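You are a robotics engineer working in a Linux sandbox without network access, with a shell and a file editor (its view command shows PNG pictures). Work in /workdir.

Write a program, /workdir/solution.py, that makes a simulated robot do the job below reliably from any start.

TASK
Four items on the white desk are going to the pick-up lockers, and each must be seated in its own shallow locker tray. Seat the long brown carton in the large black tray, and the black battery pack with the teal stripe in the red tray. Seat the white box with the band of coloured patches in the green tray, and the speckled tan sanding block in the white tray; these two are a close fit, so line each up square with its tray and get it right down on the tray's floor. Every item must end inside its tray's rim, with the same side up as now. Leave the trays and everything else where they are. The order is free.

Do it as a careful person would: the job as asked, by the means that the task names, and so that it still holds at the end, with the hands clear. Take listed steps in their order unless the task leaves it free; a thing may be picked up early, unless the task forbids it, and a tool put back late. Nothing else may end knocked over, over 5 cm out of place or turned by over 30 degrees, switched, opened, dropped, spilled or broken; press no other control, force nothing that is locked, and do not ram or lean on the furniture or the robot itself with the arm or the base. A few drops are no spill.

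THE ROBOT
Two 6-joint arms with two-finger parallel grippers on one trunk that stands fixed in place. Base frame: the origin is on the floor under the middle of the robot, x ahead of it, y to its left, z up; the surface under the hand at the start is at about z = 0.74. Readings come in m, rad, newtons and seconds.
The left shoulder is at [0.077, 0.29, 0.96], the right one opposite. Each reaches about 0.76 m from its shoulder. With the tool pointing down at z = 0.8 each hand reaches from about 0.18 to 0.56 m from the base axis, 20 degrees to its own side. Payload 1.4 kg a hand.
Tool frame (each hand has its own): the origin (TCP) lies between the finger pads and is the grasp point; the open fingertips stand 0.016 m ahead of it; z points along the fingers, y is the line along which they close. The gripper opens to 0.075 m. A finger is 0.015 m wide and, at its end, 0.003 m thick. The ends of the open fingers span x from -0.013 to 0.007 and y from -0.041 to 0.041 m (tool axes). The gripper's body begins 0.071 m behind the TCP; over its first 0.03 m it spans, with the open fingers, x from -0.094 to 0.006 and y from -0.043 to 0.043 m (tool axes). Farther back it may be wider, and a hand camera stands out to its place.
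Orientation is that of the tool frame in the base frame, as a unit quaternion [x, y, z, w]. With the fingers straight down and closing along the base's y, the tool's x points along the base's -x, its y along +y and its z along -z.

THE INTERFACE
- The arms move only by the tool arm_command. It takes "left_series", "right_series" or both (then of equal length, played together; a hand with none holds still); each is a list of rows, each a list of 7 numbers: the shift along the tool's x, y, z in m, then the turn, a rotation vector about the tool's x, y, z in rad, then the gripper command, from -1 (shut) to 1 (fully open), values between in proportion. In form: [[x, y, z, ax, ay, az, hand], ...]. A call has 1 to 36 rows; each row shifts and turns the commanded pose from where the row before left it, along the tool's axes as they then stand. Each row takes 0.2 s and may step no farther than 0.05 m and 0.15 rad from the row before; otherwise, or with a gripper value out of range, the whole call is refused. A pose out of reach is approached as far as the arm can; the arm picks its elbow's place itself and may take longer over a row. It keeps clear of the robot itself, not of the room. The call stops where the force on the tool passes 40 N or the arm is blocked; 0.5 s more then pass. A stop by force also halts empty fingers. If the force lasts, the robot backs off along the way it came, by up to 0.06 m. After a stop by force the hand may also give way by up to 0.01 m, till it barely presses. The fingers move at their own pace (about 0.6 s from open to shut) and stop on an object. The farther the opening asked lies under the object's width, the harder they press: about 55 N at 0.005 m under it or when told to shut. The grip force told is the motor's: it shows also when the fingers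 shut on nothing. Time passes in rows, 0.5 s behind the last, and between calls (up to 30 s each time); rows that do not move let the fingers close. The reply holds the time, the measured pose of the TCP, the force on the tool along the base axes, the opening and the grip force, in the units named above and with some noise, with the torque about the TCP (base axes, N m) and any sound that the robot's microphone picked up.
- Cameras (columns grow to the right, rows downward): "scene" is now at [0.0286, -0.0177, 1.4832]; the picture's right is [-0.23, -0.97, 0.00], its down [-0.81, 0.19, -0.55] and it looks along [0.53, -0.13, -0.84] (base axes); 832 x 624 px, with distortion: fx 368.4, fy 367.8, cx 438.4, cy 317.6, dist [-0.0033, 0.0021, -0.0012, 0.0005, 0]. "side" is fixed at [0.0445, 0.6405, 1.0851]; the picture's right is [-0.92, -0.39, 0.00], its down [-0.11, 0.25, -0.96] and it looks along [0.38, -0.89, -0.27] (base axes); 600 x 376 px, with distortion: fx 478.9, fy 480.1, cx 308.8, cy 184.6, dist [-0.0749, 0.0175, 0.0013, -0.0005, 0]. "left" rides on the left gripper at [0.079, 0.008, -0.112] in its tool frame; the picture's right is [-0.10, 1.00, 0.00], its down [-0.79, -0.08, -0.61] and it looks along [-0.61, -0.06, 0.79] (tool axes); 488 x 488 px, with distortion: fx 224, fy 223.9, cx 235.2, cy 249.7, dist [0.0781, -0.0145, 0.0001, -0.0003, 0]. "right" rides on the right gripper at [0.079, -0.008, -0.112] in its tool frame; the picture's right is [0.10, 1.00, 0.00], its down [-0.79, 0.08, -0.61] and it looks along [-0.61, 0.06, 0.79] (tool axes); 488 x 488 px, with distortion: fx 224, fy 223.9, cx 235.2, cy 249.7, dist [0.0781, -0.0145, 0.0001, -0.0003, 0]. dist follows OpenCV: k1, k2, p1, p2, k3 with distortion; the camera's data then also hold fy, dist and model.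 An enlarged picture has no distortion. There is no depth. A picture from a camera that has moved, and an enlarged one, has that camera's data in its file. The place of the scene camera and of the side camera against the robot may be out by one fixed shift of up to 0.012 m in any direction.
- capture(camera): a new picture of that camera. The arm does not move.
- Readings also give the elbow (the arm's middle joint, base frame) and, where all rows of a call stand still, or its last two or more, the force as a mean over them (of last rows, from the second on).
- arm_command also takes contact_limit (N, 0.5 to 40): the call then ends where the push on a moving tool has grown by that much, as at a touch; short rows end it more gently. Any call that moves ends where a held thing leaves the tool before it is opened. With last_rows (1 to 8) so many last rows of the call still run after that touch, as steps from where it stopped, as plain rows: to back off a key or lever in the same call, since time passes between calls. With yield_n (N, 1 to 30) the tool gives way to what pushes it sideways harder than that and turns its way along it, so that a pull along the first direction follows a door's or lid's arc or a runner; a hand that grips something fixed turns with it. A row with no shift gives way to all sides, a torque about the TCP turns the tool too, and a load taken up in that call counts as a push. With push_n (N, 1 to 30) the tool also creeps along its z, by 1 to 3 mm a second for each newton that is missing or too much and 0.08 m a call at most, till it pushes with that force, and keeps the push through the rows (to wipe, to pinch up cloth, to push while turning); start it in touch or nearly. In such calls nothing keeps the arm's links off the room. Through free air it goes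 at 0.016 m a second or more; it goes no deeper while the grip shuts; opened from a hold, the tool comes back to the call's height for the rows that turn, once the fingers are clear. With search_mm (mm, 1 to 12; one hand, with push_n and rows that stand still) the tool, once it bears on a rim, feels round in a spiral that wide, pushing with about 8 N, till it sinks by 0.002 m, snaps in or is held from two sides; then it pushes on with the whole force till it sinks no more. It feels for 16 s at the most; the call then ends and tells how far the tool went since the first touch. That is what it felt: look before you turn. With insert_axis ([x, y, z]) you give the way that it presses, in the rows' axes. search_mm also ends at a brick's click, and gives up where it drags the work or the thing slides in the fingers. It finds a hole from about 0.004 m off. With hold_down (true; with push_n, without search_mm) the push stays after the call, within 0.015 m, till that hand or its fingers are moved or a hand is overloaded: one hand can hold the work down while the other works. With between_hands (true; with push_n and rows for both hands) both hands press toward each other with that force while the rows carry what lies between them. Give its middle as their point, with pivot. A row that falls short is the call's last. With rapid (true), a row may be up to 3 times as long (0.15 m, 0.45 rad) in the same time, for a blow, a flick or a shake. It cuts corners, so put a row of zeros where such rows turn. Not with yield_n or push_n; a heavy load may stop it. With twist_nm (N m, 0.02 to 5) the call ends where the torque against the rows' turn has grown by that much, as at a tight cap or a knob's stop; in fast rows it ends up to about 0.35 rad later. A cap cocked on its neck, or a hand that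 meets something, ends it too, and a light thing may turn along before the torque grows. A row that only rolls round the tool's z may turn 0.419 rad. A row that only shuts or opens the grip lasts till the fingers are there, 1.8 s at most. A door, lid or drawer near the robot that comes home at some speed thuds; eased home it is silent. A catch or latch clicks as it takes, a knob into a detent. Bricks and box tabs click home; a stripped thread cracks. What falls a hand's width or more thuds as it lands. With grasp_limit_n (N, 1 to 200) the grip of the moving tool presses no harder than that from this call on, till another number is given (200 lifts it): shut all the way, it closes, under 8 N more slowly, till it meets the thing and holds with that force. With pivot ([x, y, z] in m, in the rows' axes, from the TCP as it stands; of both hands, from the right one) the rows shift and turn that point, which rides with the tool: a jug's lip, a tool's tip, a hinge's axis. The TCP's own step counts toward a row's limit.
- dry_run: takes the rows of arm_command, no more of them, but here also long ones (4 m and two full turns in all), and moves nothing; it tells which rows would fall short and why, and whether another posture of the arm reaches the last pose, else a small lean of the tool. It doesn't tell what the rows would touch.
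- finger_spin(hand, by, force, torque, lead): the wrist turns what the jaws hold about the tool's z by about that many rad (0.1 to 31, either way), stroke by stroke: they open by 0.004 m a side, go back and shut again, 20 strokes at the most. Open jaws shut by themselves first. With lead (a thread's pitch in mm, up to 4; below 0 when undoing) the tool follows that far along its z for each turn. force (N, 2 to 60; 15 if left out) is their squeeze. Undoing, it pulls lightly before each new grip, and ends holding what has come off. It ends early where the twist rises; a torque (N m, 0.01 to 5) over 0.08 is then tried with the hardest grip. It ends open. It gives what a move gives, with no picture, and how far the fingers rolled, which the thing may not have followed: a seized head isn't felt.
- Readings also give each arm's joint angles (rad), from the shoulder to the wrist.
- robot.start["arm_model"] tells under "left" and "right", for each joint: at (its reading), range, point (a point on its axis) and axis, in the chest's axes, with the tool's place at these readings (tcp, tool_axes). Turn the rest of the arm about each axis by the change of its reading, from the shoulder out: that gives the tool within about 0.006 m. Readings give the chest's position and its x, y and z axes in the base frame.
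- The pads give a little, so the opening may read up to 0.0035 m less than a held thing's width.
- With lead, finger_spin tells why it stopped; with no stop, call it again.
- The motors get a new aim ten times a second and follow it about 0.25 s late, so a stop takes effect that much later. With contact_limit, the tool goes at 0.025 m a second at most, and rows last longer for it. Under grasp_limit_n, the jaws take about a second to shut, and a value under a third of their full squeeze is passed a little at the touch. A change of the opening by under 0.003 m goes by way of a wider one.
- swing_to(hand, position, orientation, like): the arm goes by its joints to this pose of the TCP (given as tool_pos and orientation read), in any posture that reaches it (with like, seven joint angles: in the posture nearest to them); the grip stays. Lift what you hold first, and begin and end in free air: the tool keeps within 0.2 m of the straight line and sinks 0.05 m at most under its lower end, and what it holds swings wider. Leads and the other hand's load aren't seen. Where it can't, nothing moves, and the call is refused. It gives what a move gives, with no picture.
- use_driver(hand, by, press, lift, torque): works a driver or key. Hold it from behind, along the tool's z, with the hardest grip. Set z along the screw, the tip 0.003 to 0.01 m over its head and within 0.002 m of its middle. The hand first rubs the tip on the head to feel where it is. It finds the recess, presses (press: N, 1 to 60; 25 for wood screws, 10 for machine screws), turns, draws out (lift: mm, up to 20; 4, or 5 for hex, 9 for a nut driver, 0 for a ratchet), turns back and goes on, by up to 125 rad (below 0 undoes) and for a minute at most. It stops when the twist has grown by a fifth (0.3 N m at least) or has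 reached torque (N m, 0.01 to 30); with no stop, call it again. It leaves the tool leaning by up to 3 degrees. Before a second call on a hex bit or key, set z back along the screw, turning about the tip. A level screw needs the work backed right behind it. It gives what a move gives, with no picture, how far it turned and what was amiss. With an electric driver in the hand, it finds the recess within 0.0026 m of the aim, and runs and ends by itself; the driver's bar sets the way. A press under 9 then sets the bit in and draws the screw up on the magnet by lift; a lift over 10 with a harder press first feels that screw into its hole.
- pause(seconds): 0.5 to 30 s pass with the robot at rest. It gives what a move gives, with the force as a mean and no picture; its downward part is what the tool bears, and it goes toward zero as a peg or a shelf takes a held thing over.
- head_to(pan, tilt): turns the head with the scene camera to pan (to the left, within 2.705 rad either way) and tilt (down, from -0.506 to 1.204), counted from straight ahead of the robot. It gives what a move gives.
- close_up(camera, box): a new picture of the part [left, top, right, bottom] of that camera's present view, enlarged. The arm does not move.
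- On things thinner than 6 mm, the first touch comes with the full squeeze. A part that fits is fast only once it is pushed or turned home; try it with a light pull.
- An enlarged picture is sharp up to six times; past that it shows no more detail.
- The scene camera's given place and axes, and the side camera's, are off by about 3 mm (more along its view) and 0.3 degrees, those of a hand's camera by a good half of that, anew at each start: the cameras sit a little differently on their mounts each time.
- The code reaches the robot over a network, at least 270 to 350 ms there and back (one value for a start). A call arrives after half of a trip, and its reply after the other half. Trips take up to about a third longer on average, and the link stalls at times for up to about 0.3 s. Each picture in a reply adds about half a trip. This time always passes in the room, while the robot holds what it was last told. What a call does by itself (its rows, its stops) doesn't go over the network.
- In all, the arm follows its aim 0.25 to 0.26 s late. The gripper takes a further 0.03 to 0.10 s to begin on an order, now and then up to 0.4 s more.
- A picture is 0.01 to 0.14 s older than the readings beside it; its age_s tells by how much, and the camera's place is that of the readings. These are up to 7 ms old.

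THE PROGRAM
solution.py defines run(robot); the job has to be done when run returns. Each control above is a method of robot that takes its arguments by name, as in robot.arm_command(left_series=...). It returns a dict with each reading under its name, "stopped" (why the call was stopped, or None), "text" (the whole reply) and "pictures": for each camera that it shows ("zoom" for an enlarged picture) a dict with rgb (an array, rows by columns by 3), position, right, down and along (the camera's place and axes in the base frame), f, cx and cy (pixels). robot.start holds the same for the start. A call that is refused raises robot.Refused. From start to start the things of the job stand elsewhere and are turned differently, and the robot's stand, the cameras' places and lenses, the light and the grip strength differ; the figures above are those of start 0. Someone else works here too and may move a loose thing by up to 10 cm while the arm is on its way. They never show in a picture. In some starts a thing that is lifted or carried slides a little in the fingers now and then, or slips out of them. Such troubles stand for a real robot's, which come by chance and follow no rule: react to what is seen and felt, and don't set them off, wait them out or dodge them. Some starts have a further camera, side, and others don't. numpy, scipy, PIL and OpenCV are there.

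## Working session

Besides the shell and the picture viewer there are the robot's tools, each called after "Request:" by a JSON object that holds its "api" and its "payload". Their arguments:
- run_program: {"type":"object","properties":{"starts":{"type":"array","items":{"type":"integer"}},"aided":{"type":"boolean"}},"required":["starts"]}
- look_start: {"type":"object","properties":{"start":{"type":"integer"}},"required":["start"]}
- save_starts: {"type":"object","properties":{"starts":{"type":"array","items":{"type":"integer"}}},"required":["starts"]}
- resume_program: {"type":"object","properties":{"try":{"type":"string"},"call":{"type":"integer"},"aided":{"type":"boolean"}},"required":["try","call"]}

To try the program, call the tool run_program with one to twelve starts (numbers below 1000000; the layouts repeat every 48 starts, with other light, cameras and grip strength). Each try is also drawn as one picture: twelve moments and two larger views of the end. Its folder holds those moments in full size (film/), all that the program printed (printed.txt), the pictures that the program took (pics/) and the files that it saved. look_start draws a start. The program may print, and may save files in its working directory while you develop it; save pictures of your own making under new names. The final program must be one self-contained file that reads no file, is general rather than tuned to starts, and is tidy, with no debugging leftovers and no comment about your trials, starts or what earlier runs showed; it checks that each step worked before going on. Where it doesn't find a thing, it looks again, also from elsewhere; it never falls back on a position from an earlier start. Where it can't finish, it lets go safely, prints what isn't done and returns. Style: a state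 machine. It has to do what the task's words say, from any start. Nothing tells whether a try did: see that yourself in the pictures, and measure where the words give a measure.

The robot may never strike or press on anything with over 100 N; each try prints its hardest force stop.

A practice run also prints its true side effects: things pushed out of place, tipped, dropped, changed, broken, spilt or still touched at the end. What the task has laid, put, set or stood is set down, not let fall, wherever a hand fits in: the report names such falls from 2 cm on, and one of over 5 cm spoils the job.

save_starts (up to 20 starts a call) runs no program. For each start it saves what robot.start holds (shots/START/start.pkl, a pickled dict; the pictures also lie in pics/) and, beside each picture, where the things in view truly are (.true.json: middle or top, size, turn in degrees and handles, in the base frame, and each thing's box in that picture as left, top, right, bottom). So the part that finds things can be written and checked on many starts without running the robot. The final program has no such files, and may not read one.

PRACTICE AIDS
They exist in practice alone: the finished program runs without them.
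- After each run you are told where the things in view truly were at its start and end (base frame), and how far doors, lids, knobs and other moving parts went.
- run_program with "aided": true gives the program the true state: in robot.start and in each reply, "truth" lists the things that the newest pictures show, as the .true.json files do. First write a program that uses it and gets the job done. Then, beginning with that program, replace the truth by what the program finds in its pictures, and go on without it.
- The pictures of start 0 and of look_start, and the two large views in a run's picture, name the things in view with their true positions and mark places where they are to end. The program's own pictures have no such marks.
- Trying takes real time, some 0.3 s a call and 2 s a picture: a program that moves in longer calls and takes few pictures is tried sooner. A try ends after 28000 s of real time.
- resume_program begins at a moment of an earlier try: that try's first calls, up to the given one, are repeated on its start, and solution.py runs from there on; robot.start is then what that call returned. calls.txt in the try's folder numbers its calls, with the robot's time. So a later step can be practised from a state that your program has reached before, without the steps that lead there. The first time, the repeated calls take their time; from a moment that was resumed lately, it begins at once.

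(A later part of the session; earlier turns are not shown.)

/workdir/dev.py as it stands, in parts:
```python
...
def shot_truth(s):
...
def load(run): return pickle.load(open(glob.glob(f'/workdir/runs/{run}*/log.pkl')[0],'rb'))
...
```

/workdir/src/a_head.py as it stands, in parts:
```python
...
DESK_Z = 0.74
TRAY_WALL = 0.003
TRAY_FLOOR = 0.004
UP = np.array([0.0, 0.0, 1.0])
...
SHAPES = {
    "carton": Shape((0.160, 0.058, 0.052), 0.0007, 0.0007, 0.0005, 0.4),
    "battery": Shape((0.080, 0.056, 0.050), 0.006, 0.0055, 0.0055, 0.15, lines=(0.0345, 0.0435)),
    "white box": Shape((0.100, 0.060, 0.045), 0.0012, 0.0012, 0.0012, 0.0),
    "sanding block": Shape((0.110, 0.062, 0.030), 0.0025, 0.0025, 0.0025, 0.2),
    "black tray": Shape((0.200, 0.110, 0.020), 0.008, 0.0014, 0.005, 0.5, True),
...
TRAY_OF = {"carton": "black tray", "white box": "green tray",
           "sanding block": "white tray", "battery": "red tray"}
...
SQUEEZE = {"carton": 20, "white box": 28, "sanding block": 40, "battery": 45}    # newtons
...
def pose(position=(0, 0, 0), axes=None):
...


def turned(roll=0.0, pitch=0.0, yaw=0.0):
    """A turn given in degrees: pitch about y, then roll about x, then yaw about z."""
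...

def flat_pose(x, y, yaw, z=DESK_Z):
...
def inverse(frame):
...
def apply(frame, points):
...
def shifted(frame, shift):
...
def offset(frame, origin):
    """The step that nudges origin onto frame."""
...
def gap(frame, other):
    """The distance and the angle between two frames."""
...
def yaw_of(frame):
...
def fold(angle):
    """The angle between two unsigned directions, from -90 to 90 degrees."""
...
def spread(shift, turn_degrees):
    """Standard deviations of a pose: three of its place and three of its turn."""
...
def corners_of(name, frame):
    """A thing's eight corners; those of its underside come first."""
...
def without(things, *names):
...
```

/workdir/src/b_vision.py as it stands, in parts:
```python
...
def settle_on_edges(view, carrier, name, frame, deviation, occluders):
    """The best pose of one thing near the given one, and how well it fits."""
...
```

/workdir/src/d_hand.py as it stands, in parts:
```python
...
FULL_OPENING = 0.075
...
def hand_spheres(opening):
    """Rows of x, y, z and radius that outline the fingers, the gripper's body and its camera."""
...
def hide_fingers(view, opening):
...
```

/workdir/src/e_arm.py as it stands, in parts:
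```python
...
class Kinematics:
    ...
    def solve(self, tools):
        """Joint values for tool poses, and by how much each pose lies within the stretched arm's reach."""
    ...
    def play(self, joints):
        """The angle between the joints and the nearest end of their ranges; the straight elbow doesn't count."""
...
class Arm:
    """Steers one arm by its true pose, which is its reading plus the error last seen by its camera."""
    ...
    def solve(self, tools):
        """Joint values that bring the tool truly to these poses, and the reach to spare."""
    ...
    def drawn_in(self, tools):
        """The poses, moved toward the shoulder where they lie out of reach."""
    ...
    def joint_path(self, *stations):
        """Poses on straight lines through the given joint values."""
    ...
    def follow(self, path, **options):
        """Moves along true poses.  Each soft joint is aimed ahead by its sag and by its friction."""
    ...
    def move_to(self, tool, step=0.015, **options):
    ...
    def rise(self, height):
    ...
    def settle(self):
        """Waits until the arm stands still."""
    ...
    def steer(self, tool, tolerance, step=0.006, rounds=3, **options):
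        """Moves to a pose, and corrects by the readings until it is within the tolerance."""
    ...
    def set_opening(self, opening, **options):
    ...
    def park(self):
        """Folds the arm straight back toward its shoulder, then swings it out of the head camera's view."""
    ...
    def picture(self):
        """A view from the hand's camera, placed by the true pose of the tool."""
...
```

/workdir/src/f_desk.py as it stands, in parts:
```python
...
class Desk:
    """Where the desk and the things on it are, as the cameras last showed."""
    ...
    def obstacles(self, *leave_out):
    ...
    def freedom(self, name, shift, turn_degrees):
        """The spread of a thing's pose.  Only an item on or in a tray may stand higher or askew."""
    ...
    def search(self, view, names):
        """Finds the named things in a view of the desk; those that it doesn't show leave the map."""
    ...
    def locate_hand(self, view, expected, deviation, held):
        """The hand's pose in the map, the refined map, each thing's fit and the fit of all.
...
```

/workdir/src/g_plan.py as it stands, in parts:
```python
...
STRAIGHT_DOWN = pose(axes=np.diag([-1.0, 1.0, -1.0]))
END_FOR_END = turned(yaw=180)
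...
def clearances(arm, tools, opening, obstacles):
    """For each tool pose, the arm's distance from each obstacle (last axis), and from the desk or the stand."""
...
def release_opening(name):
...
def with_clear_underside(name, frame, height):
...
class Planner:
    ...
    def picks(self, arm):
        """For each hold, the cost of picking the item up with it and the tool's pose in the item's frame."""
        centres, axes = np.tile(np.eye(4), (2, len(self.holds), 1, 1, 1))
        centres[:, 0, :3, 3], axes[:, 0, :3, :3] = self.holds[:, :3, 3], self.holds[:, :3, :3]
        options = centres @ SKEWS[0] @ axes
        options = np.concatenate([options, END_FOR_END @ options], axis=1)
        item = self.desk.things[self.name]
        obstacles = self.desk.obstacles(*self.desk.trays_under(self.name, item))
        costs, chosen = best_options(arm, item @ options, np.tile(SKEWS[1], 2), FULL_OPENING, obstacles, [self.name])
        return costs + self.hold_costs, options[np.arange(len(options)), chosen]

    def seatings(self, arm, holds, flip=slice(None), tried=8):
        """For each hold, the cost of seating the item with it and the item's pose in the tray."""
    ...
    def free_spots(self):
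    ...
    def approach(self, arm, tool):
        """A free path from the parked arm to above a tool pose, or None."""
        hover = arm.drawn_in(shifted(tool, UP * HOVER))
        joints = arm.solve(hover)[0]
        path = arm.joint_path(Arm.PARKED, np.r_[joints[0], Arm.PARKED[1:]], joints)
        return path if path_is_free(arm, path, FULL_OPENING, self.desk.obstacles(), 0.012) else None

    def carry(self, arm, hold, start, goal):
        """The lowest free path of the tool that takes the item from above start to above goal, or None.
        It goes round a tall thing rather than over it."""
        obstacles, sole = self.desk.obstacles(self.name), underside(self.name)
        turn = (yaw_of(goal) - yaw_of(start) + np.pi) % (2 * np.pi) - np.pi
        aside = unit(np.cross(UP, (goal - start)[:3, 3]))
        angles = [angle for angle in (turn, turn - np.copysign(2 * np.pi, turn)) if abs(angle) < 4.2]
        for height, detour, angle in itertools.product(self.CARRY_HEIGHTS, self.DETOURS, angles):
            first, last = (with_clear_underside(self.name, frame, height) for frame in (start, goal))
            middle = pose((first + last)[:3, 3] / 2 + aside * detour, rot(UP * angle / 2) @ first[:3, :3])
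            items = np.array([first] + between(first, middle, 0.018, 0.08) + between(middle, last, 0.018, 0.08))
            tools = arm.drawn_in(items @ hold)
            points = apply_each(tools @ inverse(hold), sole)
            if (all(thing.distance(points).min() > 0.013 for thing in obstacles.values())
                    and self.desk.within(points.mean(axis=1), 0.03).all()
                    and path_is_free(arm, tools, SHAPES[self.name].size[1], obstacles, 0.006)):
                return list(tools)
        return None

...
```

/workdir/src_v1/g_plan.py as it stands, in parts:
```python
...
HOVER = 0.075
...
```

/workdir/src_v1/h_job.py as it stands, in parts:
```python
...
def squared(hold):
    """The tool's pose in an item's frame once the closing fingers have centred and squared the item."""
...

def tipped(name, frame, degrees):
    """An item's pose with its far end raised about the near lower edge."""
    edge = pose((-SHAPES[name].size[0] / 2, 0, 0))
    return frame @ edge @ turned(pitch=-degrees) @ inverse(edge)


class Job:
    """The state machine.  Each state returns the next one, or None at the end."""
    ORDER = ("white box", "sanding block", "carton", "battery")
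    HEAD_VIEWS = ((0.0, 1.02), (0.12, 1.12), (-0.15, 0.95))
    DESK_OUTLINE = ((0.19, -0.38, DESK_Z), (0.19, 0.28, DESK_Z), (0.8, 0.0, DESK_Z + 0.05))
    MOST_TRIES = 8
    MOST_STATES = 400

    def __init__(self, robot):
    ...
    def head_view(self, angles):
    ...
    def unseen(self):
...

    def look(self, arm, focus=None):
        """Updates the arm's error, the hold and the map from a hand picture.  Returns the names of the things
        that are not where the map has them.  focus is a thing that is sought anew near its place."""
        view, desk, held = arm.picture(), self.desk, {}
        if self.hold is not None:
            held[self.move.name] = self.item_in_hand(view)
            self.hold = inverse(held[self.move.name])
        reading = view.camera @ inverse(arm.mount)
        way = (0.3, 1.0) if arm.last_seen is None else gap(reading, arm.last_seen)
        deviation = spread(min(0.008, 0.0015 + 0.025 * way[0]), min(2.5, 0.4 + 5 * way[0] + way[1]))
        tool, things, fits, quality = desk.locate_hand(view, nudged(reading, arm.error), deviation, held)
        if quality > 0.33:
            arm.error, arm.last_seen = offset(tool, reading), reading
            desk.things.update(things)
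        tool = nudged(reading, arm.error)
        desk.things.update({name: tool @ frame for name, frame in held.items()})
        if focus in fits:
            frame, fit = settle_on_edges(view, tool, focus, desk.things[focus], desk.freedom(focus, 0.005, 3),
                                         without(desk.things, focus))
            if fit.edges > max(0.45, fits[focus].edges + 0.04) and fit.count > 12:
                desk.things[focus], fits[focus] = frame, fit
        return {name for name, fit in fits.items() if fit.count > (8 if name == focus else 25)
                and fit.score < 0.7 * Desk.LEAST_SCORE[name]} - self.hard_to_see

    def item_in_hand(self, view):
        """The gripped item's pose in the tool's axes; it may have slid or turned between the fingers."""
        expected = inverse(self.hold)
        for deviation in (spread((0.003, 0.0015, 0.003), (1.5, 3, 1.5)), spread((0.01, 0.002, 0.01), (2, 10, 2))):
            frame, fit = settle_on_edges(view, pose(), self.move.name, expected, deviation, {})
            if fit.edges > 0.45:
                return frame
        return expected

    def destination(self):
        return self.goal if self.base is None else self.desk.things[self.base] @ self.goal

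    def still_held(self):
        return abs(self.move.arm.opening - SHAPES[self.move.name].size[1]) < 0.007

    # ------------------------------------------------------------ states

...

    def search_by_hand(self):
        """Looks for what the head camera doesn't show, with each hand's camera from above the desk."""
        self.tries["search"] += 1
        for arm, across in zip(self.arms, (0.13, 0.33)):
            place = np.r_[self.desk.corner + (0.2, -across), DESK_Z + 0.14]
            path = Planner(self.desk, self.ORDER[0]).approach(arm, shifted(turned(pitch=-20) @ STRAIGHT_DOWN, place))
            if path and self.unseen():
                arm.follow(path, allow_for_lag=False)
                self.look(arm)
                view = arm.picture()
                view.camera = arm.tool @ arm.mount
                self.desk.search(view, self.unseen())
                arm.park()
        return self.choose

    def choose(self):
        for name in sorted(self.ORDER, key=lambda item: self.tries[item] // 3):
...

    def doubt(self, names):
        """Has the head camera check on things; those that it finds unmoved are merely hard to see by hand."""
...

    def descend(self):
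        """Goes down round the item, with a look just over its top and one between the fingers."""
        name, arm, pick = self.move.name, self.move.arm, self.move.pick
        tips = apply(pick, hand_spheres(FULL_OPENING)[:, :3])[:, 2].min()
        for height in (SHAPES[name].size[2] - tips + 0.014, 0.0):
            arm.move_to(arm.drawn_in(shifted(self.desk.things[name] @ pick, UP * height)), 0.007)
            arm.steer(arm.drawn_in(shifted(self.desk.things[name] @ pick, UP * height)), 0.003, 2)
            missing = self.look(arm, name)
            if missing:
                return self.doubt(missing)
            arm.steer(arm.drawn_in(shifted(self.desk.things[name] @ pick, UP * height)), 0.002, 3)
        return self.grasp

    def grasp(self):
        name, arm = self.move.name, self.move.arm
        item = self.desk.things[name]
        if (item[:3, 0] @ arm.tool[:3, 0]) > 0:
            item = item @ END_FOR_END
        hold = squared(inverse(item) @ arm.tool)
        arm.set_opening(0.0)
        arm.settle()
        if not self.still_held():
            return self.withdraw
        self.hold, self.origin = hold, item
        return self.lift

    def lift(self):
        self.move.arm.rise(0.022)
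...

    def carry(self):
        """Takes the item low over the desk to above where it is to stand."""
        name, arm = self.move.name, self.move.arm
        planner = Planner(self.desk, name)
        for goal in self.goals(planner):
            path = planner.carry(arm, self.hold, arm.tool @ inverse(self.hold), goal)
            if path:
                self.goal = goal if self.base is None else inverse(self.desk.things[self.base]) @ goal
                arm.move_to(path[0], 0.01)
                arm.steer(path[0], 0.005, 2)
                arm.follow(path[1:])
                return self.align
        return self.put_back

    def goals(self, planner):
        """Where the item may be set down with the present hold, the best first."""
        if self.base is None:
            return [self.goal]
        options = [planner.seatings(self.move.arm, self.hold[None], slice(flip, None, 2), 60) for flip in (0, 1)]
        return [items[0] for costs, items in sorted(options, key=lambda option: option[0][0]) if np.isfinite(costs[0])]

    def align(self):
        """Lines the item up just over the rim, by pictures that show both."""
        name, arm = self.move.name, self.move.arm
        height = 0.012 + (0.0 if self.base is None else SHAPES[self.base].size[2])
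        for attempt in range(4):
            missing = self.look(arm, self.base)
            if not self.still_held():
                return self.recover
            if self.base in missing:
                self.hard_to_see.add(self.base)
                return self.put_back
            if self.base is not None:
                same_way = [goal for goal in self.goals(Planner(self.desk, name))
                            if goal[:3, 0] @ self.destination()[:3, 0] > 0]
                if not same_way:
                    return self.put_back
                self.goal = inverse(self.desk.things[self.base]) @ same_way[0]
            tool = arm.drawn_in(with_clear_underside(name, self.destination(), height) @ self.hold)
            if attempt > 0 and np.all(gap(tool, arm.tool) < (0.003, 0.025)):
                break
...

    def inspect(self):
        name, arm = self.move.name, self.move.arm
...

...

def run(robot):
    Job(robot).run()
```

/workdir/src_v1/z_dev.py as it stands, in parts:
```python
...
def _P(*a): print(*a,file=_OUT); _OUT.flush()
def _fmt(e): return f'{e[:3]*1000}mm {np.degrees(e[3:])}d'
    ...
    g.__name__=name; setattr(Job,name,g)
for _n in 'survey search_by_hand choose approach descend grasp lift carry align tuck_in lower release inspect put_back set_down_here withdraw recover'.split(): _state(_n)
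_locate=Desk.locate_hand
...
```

```bash
cd /workdir && cat > p2.py <<'EOF'
from dev import *
import sys
class R: pass
s=int(sys.argv[1]); nominal={12:(.05,.05),19:(.05,0),7:(.05,0),5:(.1,0),17:(.05,0)}[s]
r=R(); r.start=pickle.load(open(f'shots/{s}/start.pkl','rb')); arms=[Arm(r,h) for h in('left','right')]
T=shot_truth(s); d=Desk(); d.things=dict(T); d.corner=np.array([.242,.151])+nominal
for k,f in T.items(): print(k,f[:3,3],round(np.degrees(fold(yaw_of(f)))))
for n in('white box','sanding block','carton'):
    f=d.things[TRAY_OF[n]]; d.things[n]=shifted(f,UP*.004)
P=Planner(d,'battery')
for a in arms:
    c,t=P.picks(a); sc,_=P.seatings(a,P.holds)
    print(a.side,'picks',np.isfinite(c).sum(),c.min(),'seat',np.isfinite(sc).sum(),sc.min(),(c+sc).min())
    for k in np.argsort(c)[:3]:
        tool=d.things['battery']@t[k]
        print('  ',c[k],P.holds[k][:3,3],P.approach(a,tool) is not None)
print(len(P.free_spots()))
EOF
python p2.py 12; python p2.py 19
```

```text
carton [ 0.426 -0.056  0.74 ] 1
white box [0.509 0.065 0.74 ] -10
sanding block [0.52 0.15 0.74] 0
battery [0.637 0.138 0.74 ] -87
black tray [ 0.42 -0.21  0.74] 0
green tray [0.37  0.045 0.74 ] 0
white tray [0.37  0.145 0.74 ] 0
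red tray [ 0.662 -0.092  0.74 ] 12
left picks 147 11.116493472733971 seat 29 11.940872267206919 inf
   11.116493472733971 [0.0304 0.     0.031 ] False
   11.369773606614563 [0.0304 0.     0.031 ] False
   11.499132952067917 [0.0228 0.     0.0313] False
right picks 0 inf seat 126 1.061302572406785 inf
   inf [-0.0304  0.      0.0335] False
   inf [-0.0304  0.      0.039 ] False
   inf [-0.0228  0.      0.0335] False
561
carton [ 0.376 -0.151  0.74 ] 4
white box [ 0.495 -0.038  0.74 ] -10
sanding block [0.617 0.11  0.74 ] 89
battery [ 0.685 -0.058  0.74 ] -27
white tray [0.37  0.095 0.74 ] 0
green tray [ 0.365 -0.015  0.74 ] -3
black tray [ 0.41  -0.278  0.74 ] 16
red tray [ 0.61  -0.197  0.74 ] 14
left picks 8 7.0327430355648435 seat 0 inf inf
   7.0327430355648435 [-0.0304  0.      0.031 ] True
   7.601497601495622 [-0.0304  0.      0.039 ] True
   7.94431088249581 [-0.0228  0.      0.031 ] True
right picks 51 7.942623747090037 seat 129 0.8672440221871789 19.79325876859282
   7.942623747090037 [-0.0152  0.      0.031 ] True
   8.106177995112006 [-0.0228  0.      0.031 ] True
   8.32944788990297 [-0.0076  0.      0.031 ] True
626
```

```bash
cd /workdir && ls shots/12/pics
```

```text
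000_left.json
000_left.png
000_left.true.json
000_right.json
000_right.png
000_right.true.json
000_scene.json
000_scene.png
000_scene.true.json
000_side.json
000_side.png
000_side.true.json
```

```bash
cd /workdir && cat >> p2.py <<'EOF'
a=arms[0]; c,t=P.picks(a)
for k in np.argsort(c)[:40:6]:
    tool=d.things['battery']@t[k]; hover=a.drawn_in(shifted(tool,UP*HOVER)); j=a.solve(hover)[0]
    path=np.array(a.joint_path(Arm.PARKED,np.r_[j[0],Arm.PARKED[1:]],j)); ob=d.obstacles()
    ap,ab=clearances(a,path,FULL_OPENING,ob); J,sp=a.solve(path)
    print(round(c[k],1),'z',tool[:3,2],'j',j,'min',list(ob)[ap.min(0).argmin()],ap.min(),ap.min(1).argmin(),len(path),ab.min(),sp.min(),a.kinematics.play(J).min())
EOF
python p2.py 12 | tail -7
```

```text
11.1 z [ 0.2102 -0.7408 -0.638 ] j [-0.1771  1.2029  0.6236  0.8286 -0.7645  1.0773] min side table 0.011867261044779937 28 30 0.08553400845099002 0.009453789643890986 0.40000000000000036
11.7 z [ 0.2102 -0.7408 -0.638 ] j [-0.1637  1.1936  0.6403  0.8327 -0.7707  1.0939] min side table 0.004320656781674721 28 30 0.08553400845099013 0.010293380445441258 0.40000000000000036
12.0 z [ 0.247  -0.1609 -0.9556] j [-0.1421  1.2315  0.4902  1.1471 -0.1247 -1.7609] min battery 0.0315236716737965 28 29 0.0807217921432003 0.004026439578812879 0.28913739442614017
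12.2 z [ 0.2452 -0.0744 -0.9666] j [-0.1672  1.2297  0.4733  1.1815 -0.0326 -1.7839] min battery 0.032293769315698724 29 30 0.08070151204851794 0.003499997675968536 0.26612832961598243
12.5 z [ 0.2525 -0.044  -0.9666] j [-0.1936  1.2154  0.4733  1.1939  0.0054 -1.9275] min battery 0.03896808661440202 29 30 0.08789083945157317 0.003499998951285721 0.12251746944906672
12.6 z [ 0.2648 -0.1296 -0.9556] j [-0.1961  1.1917  0.5446  1.1155 -0.0756 -1.931 ] min battery 0.03800930523579409 29 30 0.08722838631833552 0.005964145725526726 0.11899862348537593
12.8 z [ 0.2751 -0.2143 -0.9372] j [-0.1717  1.1367  0.6815  1.0062 -0.1649 -1.9112] min battery 0.037422815483489434 28 29 0.08669511387642892 0.012511136924562072 0.13883730889860013
```

View /workdir/shots/12/pics/000_scene.png

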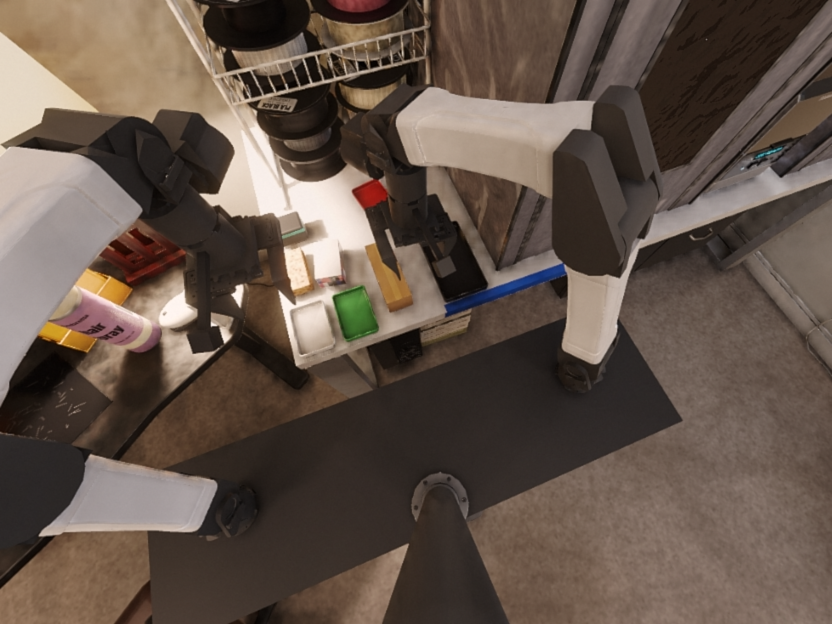

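```bash
cd /workdir && python - <<'EOF'
def sub(path, old, new, count=1):
    s=open(path).read()
    assert old in s, (path, old[:60])
    open(path,'w').write(s.replace(old,new,count))
sub('src/g_plan.py','''        return costs + self.hold_costs, options[np.arange(len(options)), chosen]
''','''        costs, tools, approachable = costs + self.hold_costs, options[np.arange(len(options)), chosen], 0
        for k in np.argsort(costs)[:np.isfinite(costs).sum()]:
            if self.approach(arm, item @ tools[k]) is None:
                costs[k] = np.inf
            elif (approachable := approachable + 1) == 20:
                break
        return costs, tools
''')
sub('src/g_plan.py','self.desk.obstacles(), 0.012) else None','self.desk.obstacles(), 0.01) else None')

s=open('src/h_job.py').read()
a=s.index('def tipped'); b=s.index('class Job')
s=s[:a]+'''def tipped(name, frame, degrees):
    """An item's pose with its near end raised about the far lower edge."""
    edge = pose((SHAPES[name].size[0] / 2, 0, 0))
    return frame @ edge @ turned(pitch=degrees) @ inverse(edge)


'''+s[b:]
a=s.index('    def look(self'); b=s.index('    def destination')
s=s[:a]+'''    def look(self, arm, focus=None):
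        """Updates the arm's error, the hold and the map from a hand picture.  Returns the names of the things
        that are not where the map has them.  focus is a thing that is sought anew near its place."""
        view, desk, held = arm.picture(), self.desk, {}
        if self.hold is not None:
            held[self.move.name] = self.item_in_hand(view)
            self.hold = inverse(held[self.move.name])
        hide_fingers(view, arm.opening)
        way = (0.3, 1.0) if arm.last_seen is None else gap(arm.reading, arm.last_seen)
        deviation = spread(min(0.008, 0.0015 + 0.025 * way[0]), min(2.5, 0.4 + 5 * way[0] + way[1]))
        tool, things, fits, quality = desk.locate_hand(view, arm.tool, deviation, held)
        if quality > 0.33:
            arm.error, arm.last_seen = offset(tool, arm.reading), arm.reading
            desk.things.update(things)
        desk.things.update({name: arm.tool @ frame for name, frame in held.items()})
        if focus in fits:
            frame, fit = settle_on_edges(view, arm.tool, focus, desk.things[focus], desk.freedom(focus, 0.005, 3),
                                         without(desk.things, focus))
            if fit.edges > max(0.45, fits[focus].edges + 0.04) and fit.count > 12:
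                desk.things[focus], fits[focus] = frame, fit
        return {name for name, fit in fits.items() if fit.count > (8 if name == focus else 25)
                and fit.score < 0.7 * Desk.LEAST_SCORE[name]} - self.hard_to_see

    def item_in_hand(self, view):
        """The gripped item's pose in the tool's axes; it may have slid or turned between the fingers."""
        name, to_tool = self.move.name, inverse(self.move.arm.tool)
        others = {other: to_tool @ frame for other, frame in without(self.desk.things, name).items()}
        best, to_beat = inverse(self.hold), 0.35
        for slide, turn in ((0.001, 0.7), (0.004, 3), (0.01, 9)):
            deviation = spread((slide, 0.001, slide), (0.7, turn, 0.7))
            frame, fit = settle_on_edges(view, pose(), name, inverse(self.hold), deviation, others)
            if fit.edges > to_beat:
                best, to_beat = frame, fit.edges + 0.06
        return best

    def hand_view(self, arm):
        view = arm.picture()
        hide_fingers(view, arm.opening)
        return view

'''+s[b:]
a=s.index('    def search_by_hand'); b=s.index('    def choose')
s=s[:a]+'''    def search_by_hand(self):
        """Looks for what the head camera doesn't show, with each hand's camera from above the desk."""
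        self.tries["search"] += 1
        for arm, across in zip(self.arms, (0.13, 0.33)):
            place = np.r_[self.desk.corner + (0.2, -across), DESK_Z + 0.14]
            path = Planner(self.desk, self.ORDER[0]).approach(arm, shifted(turned(pitch=-20) @ STRAIGHT_DOWN, place))
            if path and self.unseen():
                arm.follow(path)
                self.look(arm)
                self.desk.search(self.hand_view(arm), self.unseen())
                arm.park()
        return self.choose

'''+s[b:]
s=s.replace(", allow_for_lag=False","")
a=s.index('    def descend'); b=s.index('    def lift')
s=s[:a]+'''    def descend(self):
        """Goes down round the item, with a look just over its top and one between the fingers."""
        name, arm, pick = self.move.name, self.move.arm, self.move.pick
        tips = apply(pick, hand_spheres(FULL_OPENING)[:, :3])[:, 2].min()
        for height in (SHAPES[name].size[2] - tips + 0.014, 0.0):
            arm.steer(shifted(self.desk.things[name] @ pick, UP * height), 0.004, rounds=2, contact_limit=self.BUMP)
            missing = self.look(arm, name)
            if missing:
                return self.doubt(missing)
            arm.steer(shifted(self.desk.things[name] @ pick, UP * height), 0.002, contact_limit=self.BUMP)
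        return self.grasp

    def grasp(self):
        name, arm = self.move.name, self.move.arm
        item = self.desk.things[name]
        if item[:3, 0] @ arm.tool[:3, 0] > 0:
            item = item @ END_FOR_END
        hold = squared(inverse(item) @ arm.tool)
        arm.set_opening(0.0, grasp_limit_n=SQUEEZE[name])
        if not self.still_held():
            return self.withdraw
        self.hold, self.origin = hold, item
        return self.lift

'''+s[b:]
s=s.replace('''    MOST_TRIES = 8
''','''    BUMP = 20         # newtons at which a move near a thing ends
    MOST_TRIES = 8
''')
a=s.index('    def carry'); b=s.index('    def inspect')
s=s[:a]+'''    def carry(self):
        """Takes the item low over the desk to above where it is to stand."""
        name, arm = self.move.name, self.move.arm
        planner = Planner(self.desk, name)
        for goal in self.goals(planner):
            path = planner.carry(arm, self.hold, arm.tool @ inverse(self.hold), goal)
            if path:
                self.goal = goal if self.base is None else inverse(self.desk.things[self.base]) @ goal
                arm.steer(path[0], 0.004, 0.01, 2)
                arm.follow(path[1:])
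                return self.align
        return self.put_back

    def goals(self, planner):
        """Where the item may be set down with the present hold, the best first."""
        if self.base is None:
            return [self.goal]
        options = [planner.seatings(self.move.arm, self.hold[None], slice(flip, None, 2), 60) for flip in (0, 1)]
        return [items[0] for costs, items in sorted(options, key=lambda option: option[0][0]) if np.isfinite(costs[0])]

    def align(self):
        """Lines the item up just over the rim, by pictures that show both."""
        name, arm = self.move.name, self.move.arm
        height = 0.011 + (0.0 if self.base is None else SHAPES[self.base].size[2])
        for attempt in range(4):
            missing = self.look(arm, self.base)
            if not self.still_held():
                return self.recover
            if self.base in missing:
                return self.seek_tray
            if self.base is not None:
                same_way = [goal for goal in self.goals(Planner(self.desk, name))
                            if goal[:3, 0] @ self.destination()[:3, 0] > 0]
                if same_way:
                    self.goal = inverse(self.desk.things[self.base]) @ same_way[0]
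            tool = arm.drawn_in(with_clear_underside(name, self.destination(), height) @ self.hold)
            if np.all(gap(tool, arm.tool) < (0.003, 0.025)):
                break
            arm.steer(tool, 0.0015)
        snug = self.base is not None and SHAPES[self.base].size[0] - SHAPES[name].size[0] < 0.014
        return self.tuck_in if snug else self.lower

    def seek_tray(self):
        """The tray is not where it was.  Looks for it from the hand, then from the head."""
        tray, known = self.base, self.desk.things[self.base]
        self.hard_to_see.add(tray)
        for view in (self.hand_view(self.move.arm), self.head_view(self.HEAD_VIEWS[0])):
            self.desk.search(view, [tray])
            if tray in self.desk.things:
                if gap(self.desk.things[tray], known)[0] > 0.01:
                    self.hard_to_see.remove(tray)
                return self.carry
        self.desk.things[tray] = known
        return self.put_back

    def tuck_in(self):
        """For an item nearly as long as its tray: its far end goes in first and is brought up to the
        far wall, so that all the play is left for the near end."""
        name, arm = self.move.name, self.move.arm
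        play = (SHAPES[self.base].size[0] - SHAPES[name].size[0]) / 2 - TRAY_WALL

        def slanted(from_wall, height):
            return tipped(name, self.destination() @ pose((play - from_wall, 0, height)), 7)

        arm.steer(slanted(0.007, 0.018) @ self.hold, 0.002, rounds=2)
        arm.steer(slanted(0.007, 0.005) @ self.hold, 0.002, rounds=2, contact_limit=self.BUMP)
        self.look(arm)
        for _ in range(3):
            arm.steer(slanted(0.0005, 0.005) @ self.hold, 0.001, rounds=2, contact_limit=self.BUMP)
            self.look(arm)
            along, across, up = (inverse(slanted(0.0005, 0.005)) @ self.desk.things[name])[:3, 3]
            if along > -0.0012 and abs(across) < 0.003 and up < 0.004:
                break
        self.goal = self.goal @ pose((play - 0.0012, 0, 0))
        return self.lower

    def lower(self):
        """Sets the item down, and lets go only once a picture shows that it is down."""
        name, arm = self.move.name, self.move.arm
        for press in (0.001, 0.003, 0.005):
            arm.move_to(shifted(self.destination(), -UP * press) @ self.hold, 0.004, contact_limit=self.BUMP)
            self.look(arm)
            if not self.still_held():
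                return self.recover
            excess = (corners_of(name, self.desk.things[name]) - corners_of(name, self.destination()))[:4, 2]
            if excess.min() < 0.003 and excess.max() < 0.0065:
                return self.release
        self.halts += 1
        if self.halts > 2 or self.base is None:
            return self.release
        arm.rise(0.025)
        return self.align

    def release(self):
        name, arm = self.move.name, self.move.arm
        arm.set_opening(release_opening(name))
        self.hold = None
        if self.base is None and self.goal is self.move.spot:
            self.relayed.add(name)
        frame = self.desk.things[name]
        self.desk.things[name] = flat_pose(*frame[:2, 3], yaw_of(frame), DESK_Z + TRAY_FLOOR * (self.base is not None))
        arm.rise(HOVER)
        return self.inspect

'''+s[b:]
s=s.replace('''        arm.move_to(path[0], 0.01)
        arm.follow(path[1:])
''','''        arm.steer(path[0], 0.004, 0.01, 2)
        arm.follow(path[1:])
''')
open('src/h_job.py','w').write(s)
sub('src/z_dev.py',"align tuck_in","align seek_tray tuck_in")
sub('src/z_dev.py','''def run(robot):
    try''','''_follow=Arm.follow
def _follow_spy(self,path,**o):
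    self.settle(); a=self.tool; _follow(self,path,**o); self.settle(); e=offset(self.tool,path[-1])
    if VERBOSE: _P(f'        mv {len(path)} {offset(path[-1],a)[:3]*1000} miss {_fmt(e)} sag {np.degrees(self.sag)} F {self.reply[self.side+"_wrist_force"]}')
Arm.follow=_follow_spy
VERBOSE=True
def run(robot):
    try''')
EOF
python p2.py 12 | sed -n 9,12p; ./build.sh
```

```text
left picks 141 11.116493472733971 seat 29 11.940872267206919 inf
   11.116493472733971 [0.0304 0.     0.031 ] True
   11.694530587447534 [0.0228 0.     0.039 ] True
   11.696475149300431 [0.0304 0.     0.039 ] True
1637 solution.py
```

Request:
{"api": "run_program", "payload": {"starts": [0], "aided": true}}

```text
start 0: the program ran to its end; ended at 568 s after 519 calls; force stops 0; side effects: carton is still touched; picture: runs/008_start0/film.png
truly, at the start (base frame, m): small carton middle [0.398, -0.114, 0.766], turned 172.0 degrees; scrap tray top [0.372, -0.279, 0.744], turned -177.0 degrees; box of colour swatches middle [0.46, -0.005, 0.762], turned 0.0 degrees; pass tray top [0.32, -0.005, 0.744], turned 0.0 degrees; sanding block middle [0.497, 0.089, 0.755], turned -19.0 degrees; bearing tray top [0.32, 0.095, 0.744], turned 0.0 degrees; battery pack middle [0.627, 0.047, 0.765], turned -83.0 degrees; reject tray top [0.575, -0.229, 0.744], turned 163.0 degrees; scrap tray middle [0.372, -0.279, 0.75], turned -177.0 degrees; bearing tray middle [0.32, 0.095, 0.748], turned 0.0 degrees; printed feather ornament middle [0.417, 0.277, 0.804], turned -30.0 degrees; pass tray middle [0.32, -0.005, 0.748], turned 0.0 degrees; reject tray middle [0.575, -0.229, 0.748], turned 163.0 degrees; hair spray can cap middle [0.435, 0.45, 0.963], turned -82.0 degrees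; computer mouse middle [0.465, 0.35, 0.763], turned -65.0 degrees; hair spray can middle [0.435, 0.45, 0.855], turned -82.0 degrees
truly, at the end (base frame, m): small carton middle [0.378, -0.261, 0.807], turned -173.0 degrees; scrap tray top [0.372, -0.279, 0.744], turned -177.0 degrees; box of colour swatches middle [0.32, -0.005, 0.766], turned 0.0 degrees; pass tray top [0.32, -0.005, 0.744], turned 0.0 degrees; sanding block middle [0.32, 0.096, 0.759], turned 0.0 degrees; bearing tray top [0.321, 0.095, 0.744], turned 0.0 degrees; battery pack middle [0.627, 0.047, 0.765], turned -83.0 degrees; reject tray top [0.575, -0.229, 0.744], turned 163.0 degrees; scrap tray middle [0.372, -0.279, 0.75], turned -177.0 degrees; reject tray middle [0.575, -0.229, 0.748], turned 163.0 degrees; pass tray middle [0.32, -0.005, 0.748], turned 0.0 degrees; hair spray can cap middle [0.435, 0.45, 0.963], turned -82.0 degrees; printed feather ornament middle [0.417, 0.277, 0.804], turned -30.0 degrees; hair spray can middle [0.435, 0.45, 0.855], turned -82.0 degrees; bearing tray middle [0.321, 0.095, 0.748], turned 0.0 degrees; left tent hem middle [0.311, -0.628, 0.78], turned to 0.0 degrees (shut 0.0, open 88.0)
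truly, parts that move: left tent flap turns from 0 (shut) to 88 (open) degrees: 0 at the start, 0 to 0 on the way, 0 at the end; table lamp switch turns from -19 (shut) to 19 (open) degrees: 19 at the start, 19 to 19 on the way, 19 at the end; left tent hem turns from 0 (shut) to 88 (open) degrees: 0 at the start, 0 to 0 on the way, 0 at the end
The arms could not be parked: row 1 steps farther than a row can; nothing moved
Not done: the carton is not seated in the black tray.
Not done: the battery is not seated in the red tray.
```

```bash
cd /workdir && grep -v "^      lag" runs/008_start0/out.txt | cut -c1-190 | head -120
```

```text
[0 t=0] survey 
        mv 22 [-88.5 181.6  62.6] miss [-0.7 -0.4  0.5]mm [ 0.4 -0.4 -0.6]d sag [0. 0. 0. 0. 0. 0.] F [0.6, -0.9, 2.2]
        mv 21 [-148.2 -110.   116.5] miss [-1.1 -1.4  0.8]mm [-0.3 -0.3 -0.2]d sag [0. 0. 0. 0. 0. 0.] F [-0.5, 1.8, 1.7]
   search#0 gray:0.63 reay:0.64 blay:0.47 caon:0.77 bary:0.78 sack:0.61 whay:0.67 whox:0.73
   seated [] unseen [] hard set()
[9 t=17] choose 
   plan white box right lean 15 along 0 z 32 skew 0 spare 58 cost 3.0 
[9 t=17] approach white box
        mv 31 [ 232.2  293.8 -218. ] miss [-2.8  3.1  0.1]mm [0.1 0.2 0.5]d sag [ 0.   0.   0.  -0.1  0.   0. ] F [-3.6, -2.3, -0.6]
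   look#1 q=0.66 err [-7.7 -0.4 -0.4]mm [ 1.3 -0.8 -0.6]d gray:0.74/23 reay:0.58/44 caon:0.64/40 bary:0.78/67 sack:0.58/53 whay:0.71/21 whox:0.69/62
        mv 1 [10.1 -3.3  0.4] miss [-1.6 -1.5 -4.6]mm [-0.3  0.6  0.1]d sag [-0.   0.   0.  -0.2 -0.2  0. ] F [4.9, 3.9, -0.6]
   plan white box right lean 20 along 0 z 32 skew 0 spare 64 cost 3.0 
[14 t=34] descend white box
        mv 5 [  1.6   1.5 -26.4] miss [0.4 1.1 3.6]mm [-0.1 -0.3  0.2]d sag [ 0.  -0.3  0.  -0.2 -0.4  0. ] F [0.8, -0.2, 2.1]
   look#2 q=0.60 err [-6.5 -2.6 -0.1]mm [ 1.5 -0.8 -0.7]d gray:0.85/12 reay:0.53/42 caon:0.58/34 bary:0.68/33 sack:0.55/49 whox:0.65/62
        mv 1 [-1.7  1.1 -3.8] miss [-0.9  0.3 -1.2]mm [ 0.1 -0.1  0.1]d sag [ 0.  -0.1  0.5 -0.6 -0.3  0. ] F [-0.7, -2.1, 1.7]
        mv 8 [  0.9  -0.3 -42.8] miss [-1.2 -0.5 -2.1]mm [ 0.1 -0.2 -0.1]d sag [ 0.   0.2  0.5 -0.6 -0.3  0. ] F [-0.5, 0.4, 1.9]
   look#3 q=0.64 err [-6.8 -2.5 -1. ]mm [ 1.6 -0.4 -0.5]d gray:0.65/23 caon:0.45/18 sack:0.59/23 whox:0.80/47
        mv 1 [1.8 0.3 3. ] miss [-1.7 -1.4 -4.8]mm [-0.3  0.6  0. ]d sag [ 0.   0.5  0.1 -0.2 -0.3  0. ] F [-4.3, -4.0, 0.8]
        mv 1 [1.7 1.4 4.8] miss [ 0.1 -0.8 -2.9]mm [-0.3  0.1 -0.5]d sag [ 0.   0.5  0.1 -0.2 -0.4  0. ] F [2.0, 0.8, -1.5]
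        mv 1 [-0.1  0.8  2.9] miss [ 0.  -0.9 -2.7]mm [-0.4  0.  -0.1]d sag [ 0.  -0.   0.1 -0.2 -0.2  0. ] F [4.2, 3.1, -1.5]
[28 t=53] grasp white box
   width 0.0588 25.8
[30 t=56] lift white box
        mv 3 [ 0.  0. 22.] miss [-2.3 -1.8 -4.3]mm [-0.7  0.7 -0. ]d sag [ 0.  -0.4  0.2 -0.2 -0.1  0. ] F [0.8, 0.4, -3.4]
   look#4 q=0.58 err [-7.7 -3.4 -0.2]mm [ 1.5 -0.6 -0.5]d gray:0.64/23 reay:0.54/36 caon:0.57/32 sack:0.64/31
[33 t=59] carry white box
        mv 2 [ 0.   0.  13.1] miss [-2.3 -1.3 -0.2]mm [-0.1  0.2  0.1]d sag [ 0.  -1.1  0.2 -0.2  0.1  0. ] F [0.1, 0.2, -3.0]
        mv 8 [-135.9    5.3   -0.4] miss [-0.2  3.2  4.4]mm [ 1.1 -0.   0.2]d sag [ 0.  -1.1 -0.5 -0.1  0.1  0. ] F [2.7, 3.7, -2.0]
[37 t=66] align white box
   look#5 q=0.64 err [-8.1 -2.  -1.6]mm [ 1.  -0.8 -0.7]d gray:0.57/42 reay:0.68/14 caon:0.62/41 whay:0.72/73
        mv 2 [ 1.2 -4.8 -6.9] miss [1.4 1.  3. ]mm [ 0.5 -0.4  0. ]d sag [ 0.  -1.1 -0.5 -0.1 -0.6  0. ] F [0.0, 1.2, -0.7]
        mv 1 [-1.4 -1.  -3. ] miss [ 0.3 -1.   1.6]mm [-0.3 -0.3 -0.2]d sag [ 0.  -0.5 -0.5 -0.1 -0.6  0. ] F [-2.3, -3.6, 0.4]
        mv 1 [-0.3  1.  -1.6] miss [ 1.2  0.  -0.3]mm [-0.1 -0.4  0. ]d sag [ 0.  -0.3 -0.5 -0.1 -0.3  0. ] F [-2.1, -2.9, -0.8]
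   look#6 q=0.62 err [-8.4 -0.9 -1.7]mm [ 1.1 -1.  -0.6]d gray:0.56/42 reay:0.75/17 caon:0.61/38 whay:0.69/70
[46 t=76] lower white box
        mv 6 [ -0.7  -1.  -23.7] miss [0.7 0.5 0.3]mm [ 0.  -0.3 -0.1]d sag [-0.  -0.3 -0.5 -0.1  0.   0. ] F [-0.6, 1.1, 0.9]
   look#7 q=0.58 err [-8.5 -0.5 -1.6]mm [ 1.2 -1.  -0.3]d gray:0.59/42 caon:0.60/21 whay:0.62/60
[49 t=80] release white box
        mv 8 [ 0.  0. 75.] miss [2.5 2.2 3.4]mm [ 0.6 -0.4  0.1]d sag [-0.  -0.3 -0.5 -0.1  0.  -0.1] F [0.0, 0.7, -2.5]
[53 t=88] inspect white box
   look#8 q=0.67 err [-8.8  0.3 -2.2]mm [ 0.9 -1.1 -0.7]d gray:0.54/72 reay:0.68/35 caon:0.67/68 bary:0.77/32 sack:0.67/30 whay:0.68/116 whox:0.81/62
[56 t=90] survey 
        mv 29 [-102.4 -295.5  211.4] miss [-1.5 -1.   3.3]mm [-0.2 -1.   0. ]d sag [-0.  -0.3 -0.5 -0.1  0.  -0.1] F [0.4, -0.9, 0.3]
   search#9 gray:0.56 reay:0.62 blay:0.44 caon:0.78 bary:0.78 sack:0.68 whay:0.66 whox:0.83
   seated ['white box'] unseen [] hard set()
[59 t=99] choose 
   plan sanding block left lean 15 along 0 z 32 skew 0 spare 71 cost 2.4 
[59 t=99] approach sanding block
        mv 28 [ 268.9 -213.1 -217.7] miss [2.8 1.8 1.6]mm [-0.2 -0.3  0.3]d sag [0.4 0.  0.  0.  0.  0. ] F [-5.4, 1.8, -0.3]
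   look#10 q=0.72 err [-5.9 10.8 -2.9]mm [ 1.4  3.9 -0.1]d reay:0.67/19 bary:0.81/82 sack:0.68/55
        mv 2 [  2.8 -12.3   1.3] miss [-1.2  0.4 -4.1]mm [0.2 0.5 0.1]d sag [ 0.  0.  0.  0.  0. -0.] F [5.0, -2.2, -0.5]
   plan sanding block left lean 15 along 0 z 32 skew 0 spare 79 cost 2.4 
[64 t=117] descend sanding block
        mv 7 [  1.2  -0.4 -41.9] miss [-0.7 -1.2  2.9]mm [-0.1 -0.   0.1]d sag [ 0.  -0.4  0.  -0.   0.1 -0. ] F [-0.7, -0.2, 2.0]
   look#11 q=0.65 err [-6.  12.5 -3.7]mm [ 1.8  4.1 -0.3]d reay:0.41/8 bary:0.76/59 sack:0.63/55
        mv 1 [ 0.6 -0.6 -2.1] miss [-1.3  0.3 -3.5]mm [ 0.  -0.   0.1]d sag [ 0.  -0.1  0.1 -0.4  0.1 -0. ] F [0.9, -0.3, 0.4]
        mv 1 [ 1.3 -0.3  3.5] miss [-0.9  1.5 -2. ]mm [ 0.1  0.1 -0.1]d sag [ 0.  -0.1  0.1 -0.2  0.1 -0. ] F [-1.7, 1.3, -0.3]
        mv 1 [ 0.9 -1.5  2. ] miss [ 0.9 -0.8  2. ]mm [-0.  -0.  -0.2]d sag [ 0.  -0.1 -0.5  0.2  0.1 -0. ] F [-4.3, 2.8, 0.7]
        mv 6 [ -0.9   0.8 -31. ] miss [ 1.1 -1.   2.9]mm [-0.1 -0.1  0.1]d sag [ 0.  -0.1 -0.5  0.2  0.1 -0.1] F [-0.3, 0.6, 1.5]
   look#12 q=0.63 err [-6.8 12.6 -4. ]mm [ 1.7  3.8 -0.2]d bary:0.78/13 sack:0.55/53
        mv 1 [-0.5  0.9 -2.6] miss [ 0.1 -0.5 -0.4]mm [-0.  -0.1  0. ]d sag [ 0.   0.   0.  -0.2  0.1 -0.1] F [-4.2, 2.4, 1.1]
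[79 t=138] grasp sanding block
   width 0.0613 35.4
[81 t=140] lift sanding block
        mv 3 [ 0.  0. 22.] miss [-2.2  1.  -5.8]mm [0.3 0.6 0. ]d sag [ 0.   0.   0.  -0.2  0.1 -0.1] F [-0.4, -0.5, -1.8]
   look#13 q=0.62 err [-7.4 11.9 -4.3]mm [ 1.8  3.9 -0.3]d reay:0.53/11 bary:0.84/18
[84 t=143] carry sanding block
        mv 2 [ 0.   0.  16.1] miss [ 0.8 -0.7  0.6]mm [-0.  -0.2  0. ]d sag [ 0.  -0.6 -0.1 -0.2  0.1 -0.1] F [0.7, 0.3, -2.6]
        mv 10 [-175.2    8.5   -1.7] miss [-0.1 -0.8  2. ]mm [-0.2  0.1  0.2]d sag [ 0.  -0.6 -0.1 -0.1  0.1 -0.1] F [2.3, -1.2, -1.7]
[88 t=151] align sanding block
   look#14 q=0.62 err [-4.9 15.3 -7.2]mm [1.7 3.9 0. ]d gray:0.52/50 whay:0.76/42 whox:0.67/24
        mv 3 [-2.6 -3.4  0.9] miss [2.2 0.4 1.5]mm [-0.1 -0.6  0.1]d sag [ 0.  -0.6  0.1 -0.6  0.2 -0.1] F [-2.5, 1.4, 0.0]
        mv 1 [-2.2 -0.4 -1.5] miss [ 0.2  0.2 -0.1]mm [-0.   0.1  0.1]d sag [-0.1 -0.2 -0.1 -0.1 -0.1 -0.1] F [-2.3, 2.6, 0.0]
   look#15 q=0.64 err [-4.3 15.1 -5.5]mm [ 1.9  4.  -0.1]d gray:0.55/48 whay:0.80/38 whox:0.71/23
[94 t=157] tuck_in sanding block
        mv 5 [-0.8 -0.1 -0.6] miss [-0.1 -0.3  0.1]mm [ 0.  -0.2 -0.3]d sag [-0.1 -0.2 -0.1 -0.1 -0.1 -0.1] F [-3.5, 0.9, 0.6]
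        mv 3 [  0.1   0.3 -13.1] miss [-0.2  0.9 -0.4]mm [ 0.  -0.   0.2]d sag [ 0.  -0.1 -0.2  0.  -0.2 -0.1] F [-1.1, 0.4, 0.4]
   look#16 q=0.59 err [-5.3 13.8 -2.4]mm [ 1.9  4.4 -0. ]d gray:0.57/46 whay:0.61/21 whox:0.76/21
        mv 2 [ 7.7  0.2 -2.8] miss [ 0.6 -0.6 -0. ]mm [-0.1 -0.1  0.3]d sag [ 0.  -0.1 -0.2  0.  -0.3 -0.1] F [-3.2, 1.7, -0.2]
   look#17 q=0.62 err [-5.3 13.1 -3.6]mm [1.8 4.2 0. ]d gray:0.56/46 whay:0.69/44 whox:0.74/20
[102 t=167] lower sanding block
        mv 8 [ -6.    1.4 -10.9] miss [-1.2 -1.   1.6]mm [-0.3  0.6 -0.2]d sag [ 0.  -0.1 -0.2  0.  -0.3  0.2] F [3.5, -2.9, -0.4]
   look#18 q=0.58 err [-5.5 15.7 -3.1]mm [ 2.1  3.8 -0.1]d gray:0.52/40 whay:0.73/40 whox:0.53/15
[105 t=172] release sanding block
        mv 8 [ 0.  0. 75.] miss [ 1.1 -0.6  0.9]mm [-0.2 -0.1 -0. ]d sag [ 0.  -0.1 -0.1 -0.4  0.   0.2] F [0.1, -0.1, -1.1]
[109 t=179] inspect sanding block
   look#19 q=0.69 err [-5.8 13.7 -2.6]mm [ 2.8  3.4 -0. ]d gray:0.59/69 caon:0.72/32 bary:0.70/14 sack:0.77/47 whay:0.68/82 whox:0.78/61
[112 t=182] survey 
        mv 24 [-97.2 221.5 203.6] miss [-2.1  0.4 -0.2]mm [ 0.2  0.1 -0.4]d sag [ 0.  -0.1 -0.1 -0.4  0.1  0.1] F [-0.2, 0.5, 0.9]
   search#20 gray:0.55 reay:0.61 blay:0.39 caon:0.77 bary:0.78 sack:0.78 whay:0.74 whox:0.83
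   seated ['sanding block', 'white box'] unseen [] hard set()
[115 t=190] choose 
   plan carton right lean 5 along 0 z 33 skew 0 spare 122 cost 3.6 
[115 t=190] approach carton
        mv 25 [ 178.4  183.2 -217.6] miss [0.3 2.5 1.6]mm [ 0.3 -0.6  0.6]d sag [ 0.1 -0.3 -0.2 -0.1 -0.1 -0. ] F [-3.6, -0.9, 0.3]
   look#21 q=0.55 err [-6.8 -0.7  0.2]mm [ 0.5 -0.6 -1. ]d gray:0.60/34 reay:0.52/26 blay:0.36/77 caon:0.79/59 whox:0.60/30
        mv 1 [-2.5 -1.5 -4. ] miss [ 1.3  0.  -1.1]mm [ 0.  -0.  -0.1]d sag [ 0.1  0.2 -0.5 -0.1 -0.2  0.3] F [3.4, 1.9, -0.7]
   plan carton right lean 5 along 0 z 33 skew 0 spare 126 cost 3.6 
[120 t=208] descend carton
        mv 5 [ -1.3  -0.  -24.3] miss [ 0.8  0.4 -0.1]mm [-0.  -0.2 -0.2]d sag [ 0.1 -0.  -0.2 -0.1 -0.2  0.3] F [-0.5, 0.1, 1.9]
   look#22 q=0.57 err [-6.7 -1.4  0.1]mm [ 0.3 -0.6 -1.1]d gray:0.56/34 reay:0.55/14 blay:0.36/45 caon:0.80/59 whox:0.55/27
        mv 9 [ -1.    0.4 -49.4] miss [ 0.6 -0.2  0.7]mm [ 0.1 -0.3 -0.3]d sag [ 0.1 -0.  -0.2 -0.1 -0.1  0.3] F [-0.5, 0.4, 2.0]
   look#23 q=0.57 err [-7.1 -2.1 -0.3]mm [ 0.5 -1.3 -1. ]d gray:0.51/31 blay:0.36/15 caon:0.76/48 whox:0.50/17
        mv 1 [-0.2  0.8 -0.3] miss [ 0.7  0.  -0.9]mm [-0.1 -0.2  0.1]d sag [ 0.1  0.2 -0.2 -0.1 -0.1  0.1] F [-2.7, -1.0, 1.7]
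[128 t=220] grasp carton
   width 0.0571 16.2
[131 t=225] lift carton
        mv 3 [ 0.  0. 22.] miss [-1.7 -1.  -4.9]mm [-0.2  0.5 -0. ]d sag [ 0.1  0.2 -0.2  0.   0.1  0.1] F [-0.1, -0.4, -2.1]
   look#24 q=0.44 err [-7.5 -2.6  0.1]mm [ 0.4 -1.1 -1.1]d gray:0.52/34 blay:0.37/32 whox:0.53/21
[134 t=228] carry carton
        mv 3 [ 0.   0.  20.9] miss [ 0.4  0.  -0.8]mm [-0.1  0.2  0.1]d sag [ 0.1 -0.4 -0.6  0.6  0.1  0.1] F [0.3, 0.3, -3.7]
        mv 10 [ -21.9 -162.4    2.7] miss [-0.5 -1.   2.5]mm [ 0.3  0.1 -0.1]d sag [ 0.1 -0.7 -0.6  0.8  0.2  0.1] F [3.6, 0.0, -2.9]
[138 t=236] align carton
   look#25 q=0.57 err [-6.8 -3.6 -0.1]mm [-0.4 -2.9 -1.2]d blay:0.64/41
        mv 2 [-0.3  2.1 -7.8] miss [-0.4 -0.6  3.2]mm [-0.4  0.4  0.3]d sag [-0.2 -0.7 -0.6  1.2 -0.1 -0.5] F [-3.1, -0.5, 0.1]
        mv 1 [ 0.4  0.6 -3.2] miss [4.3 0.1 8.7]mm [-0.2  0.3  0.3]d sag [-0.2 -0.4 -2.9  2.9 -0.  -0.5] F [-3.0, -0.5, -1.2]
        mv 2 [-4.3 -0.1 -8.7] miss [ 0.   1.5 -4.3]mm [-0.4  1.7  0.4]d sag [ 0.1  1.4 -2.9  2.9 -0.1 -0.5] F [0.3, -0.3, 0.3]
   look#26 q=0.55 err [-5.2 -4.5 -1.1]mm [-0.4 -2.4 -0.9]d blay:0.60/54
        mv 2 [-2.1 -0.5  5.1] miss [ 6.  15.6  2.5]mm [-1.3  3.5  4. ]d sag [ 1.9  2.9 -2.9  2.9 -0.8 -2.9] F [3.0, 0.3, -2.9]
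```

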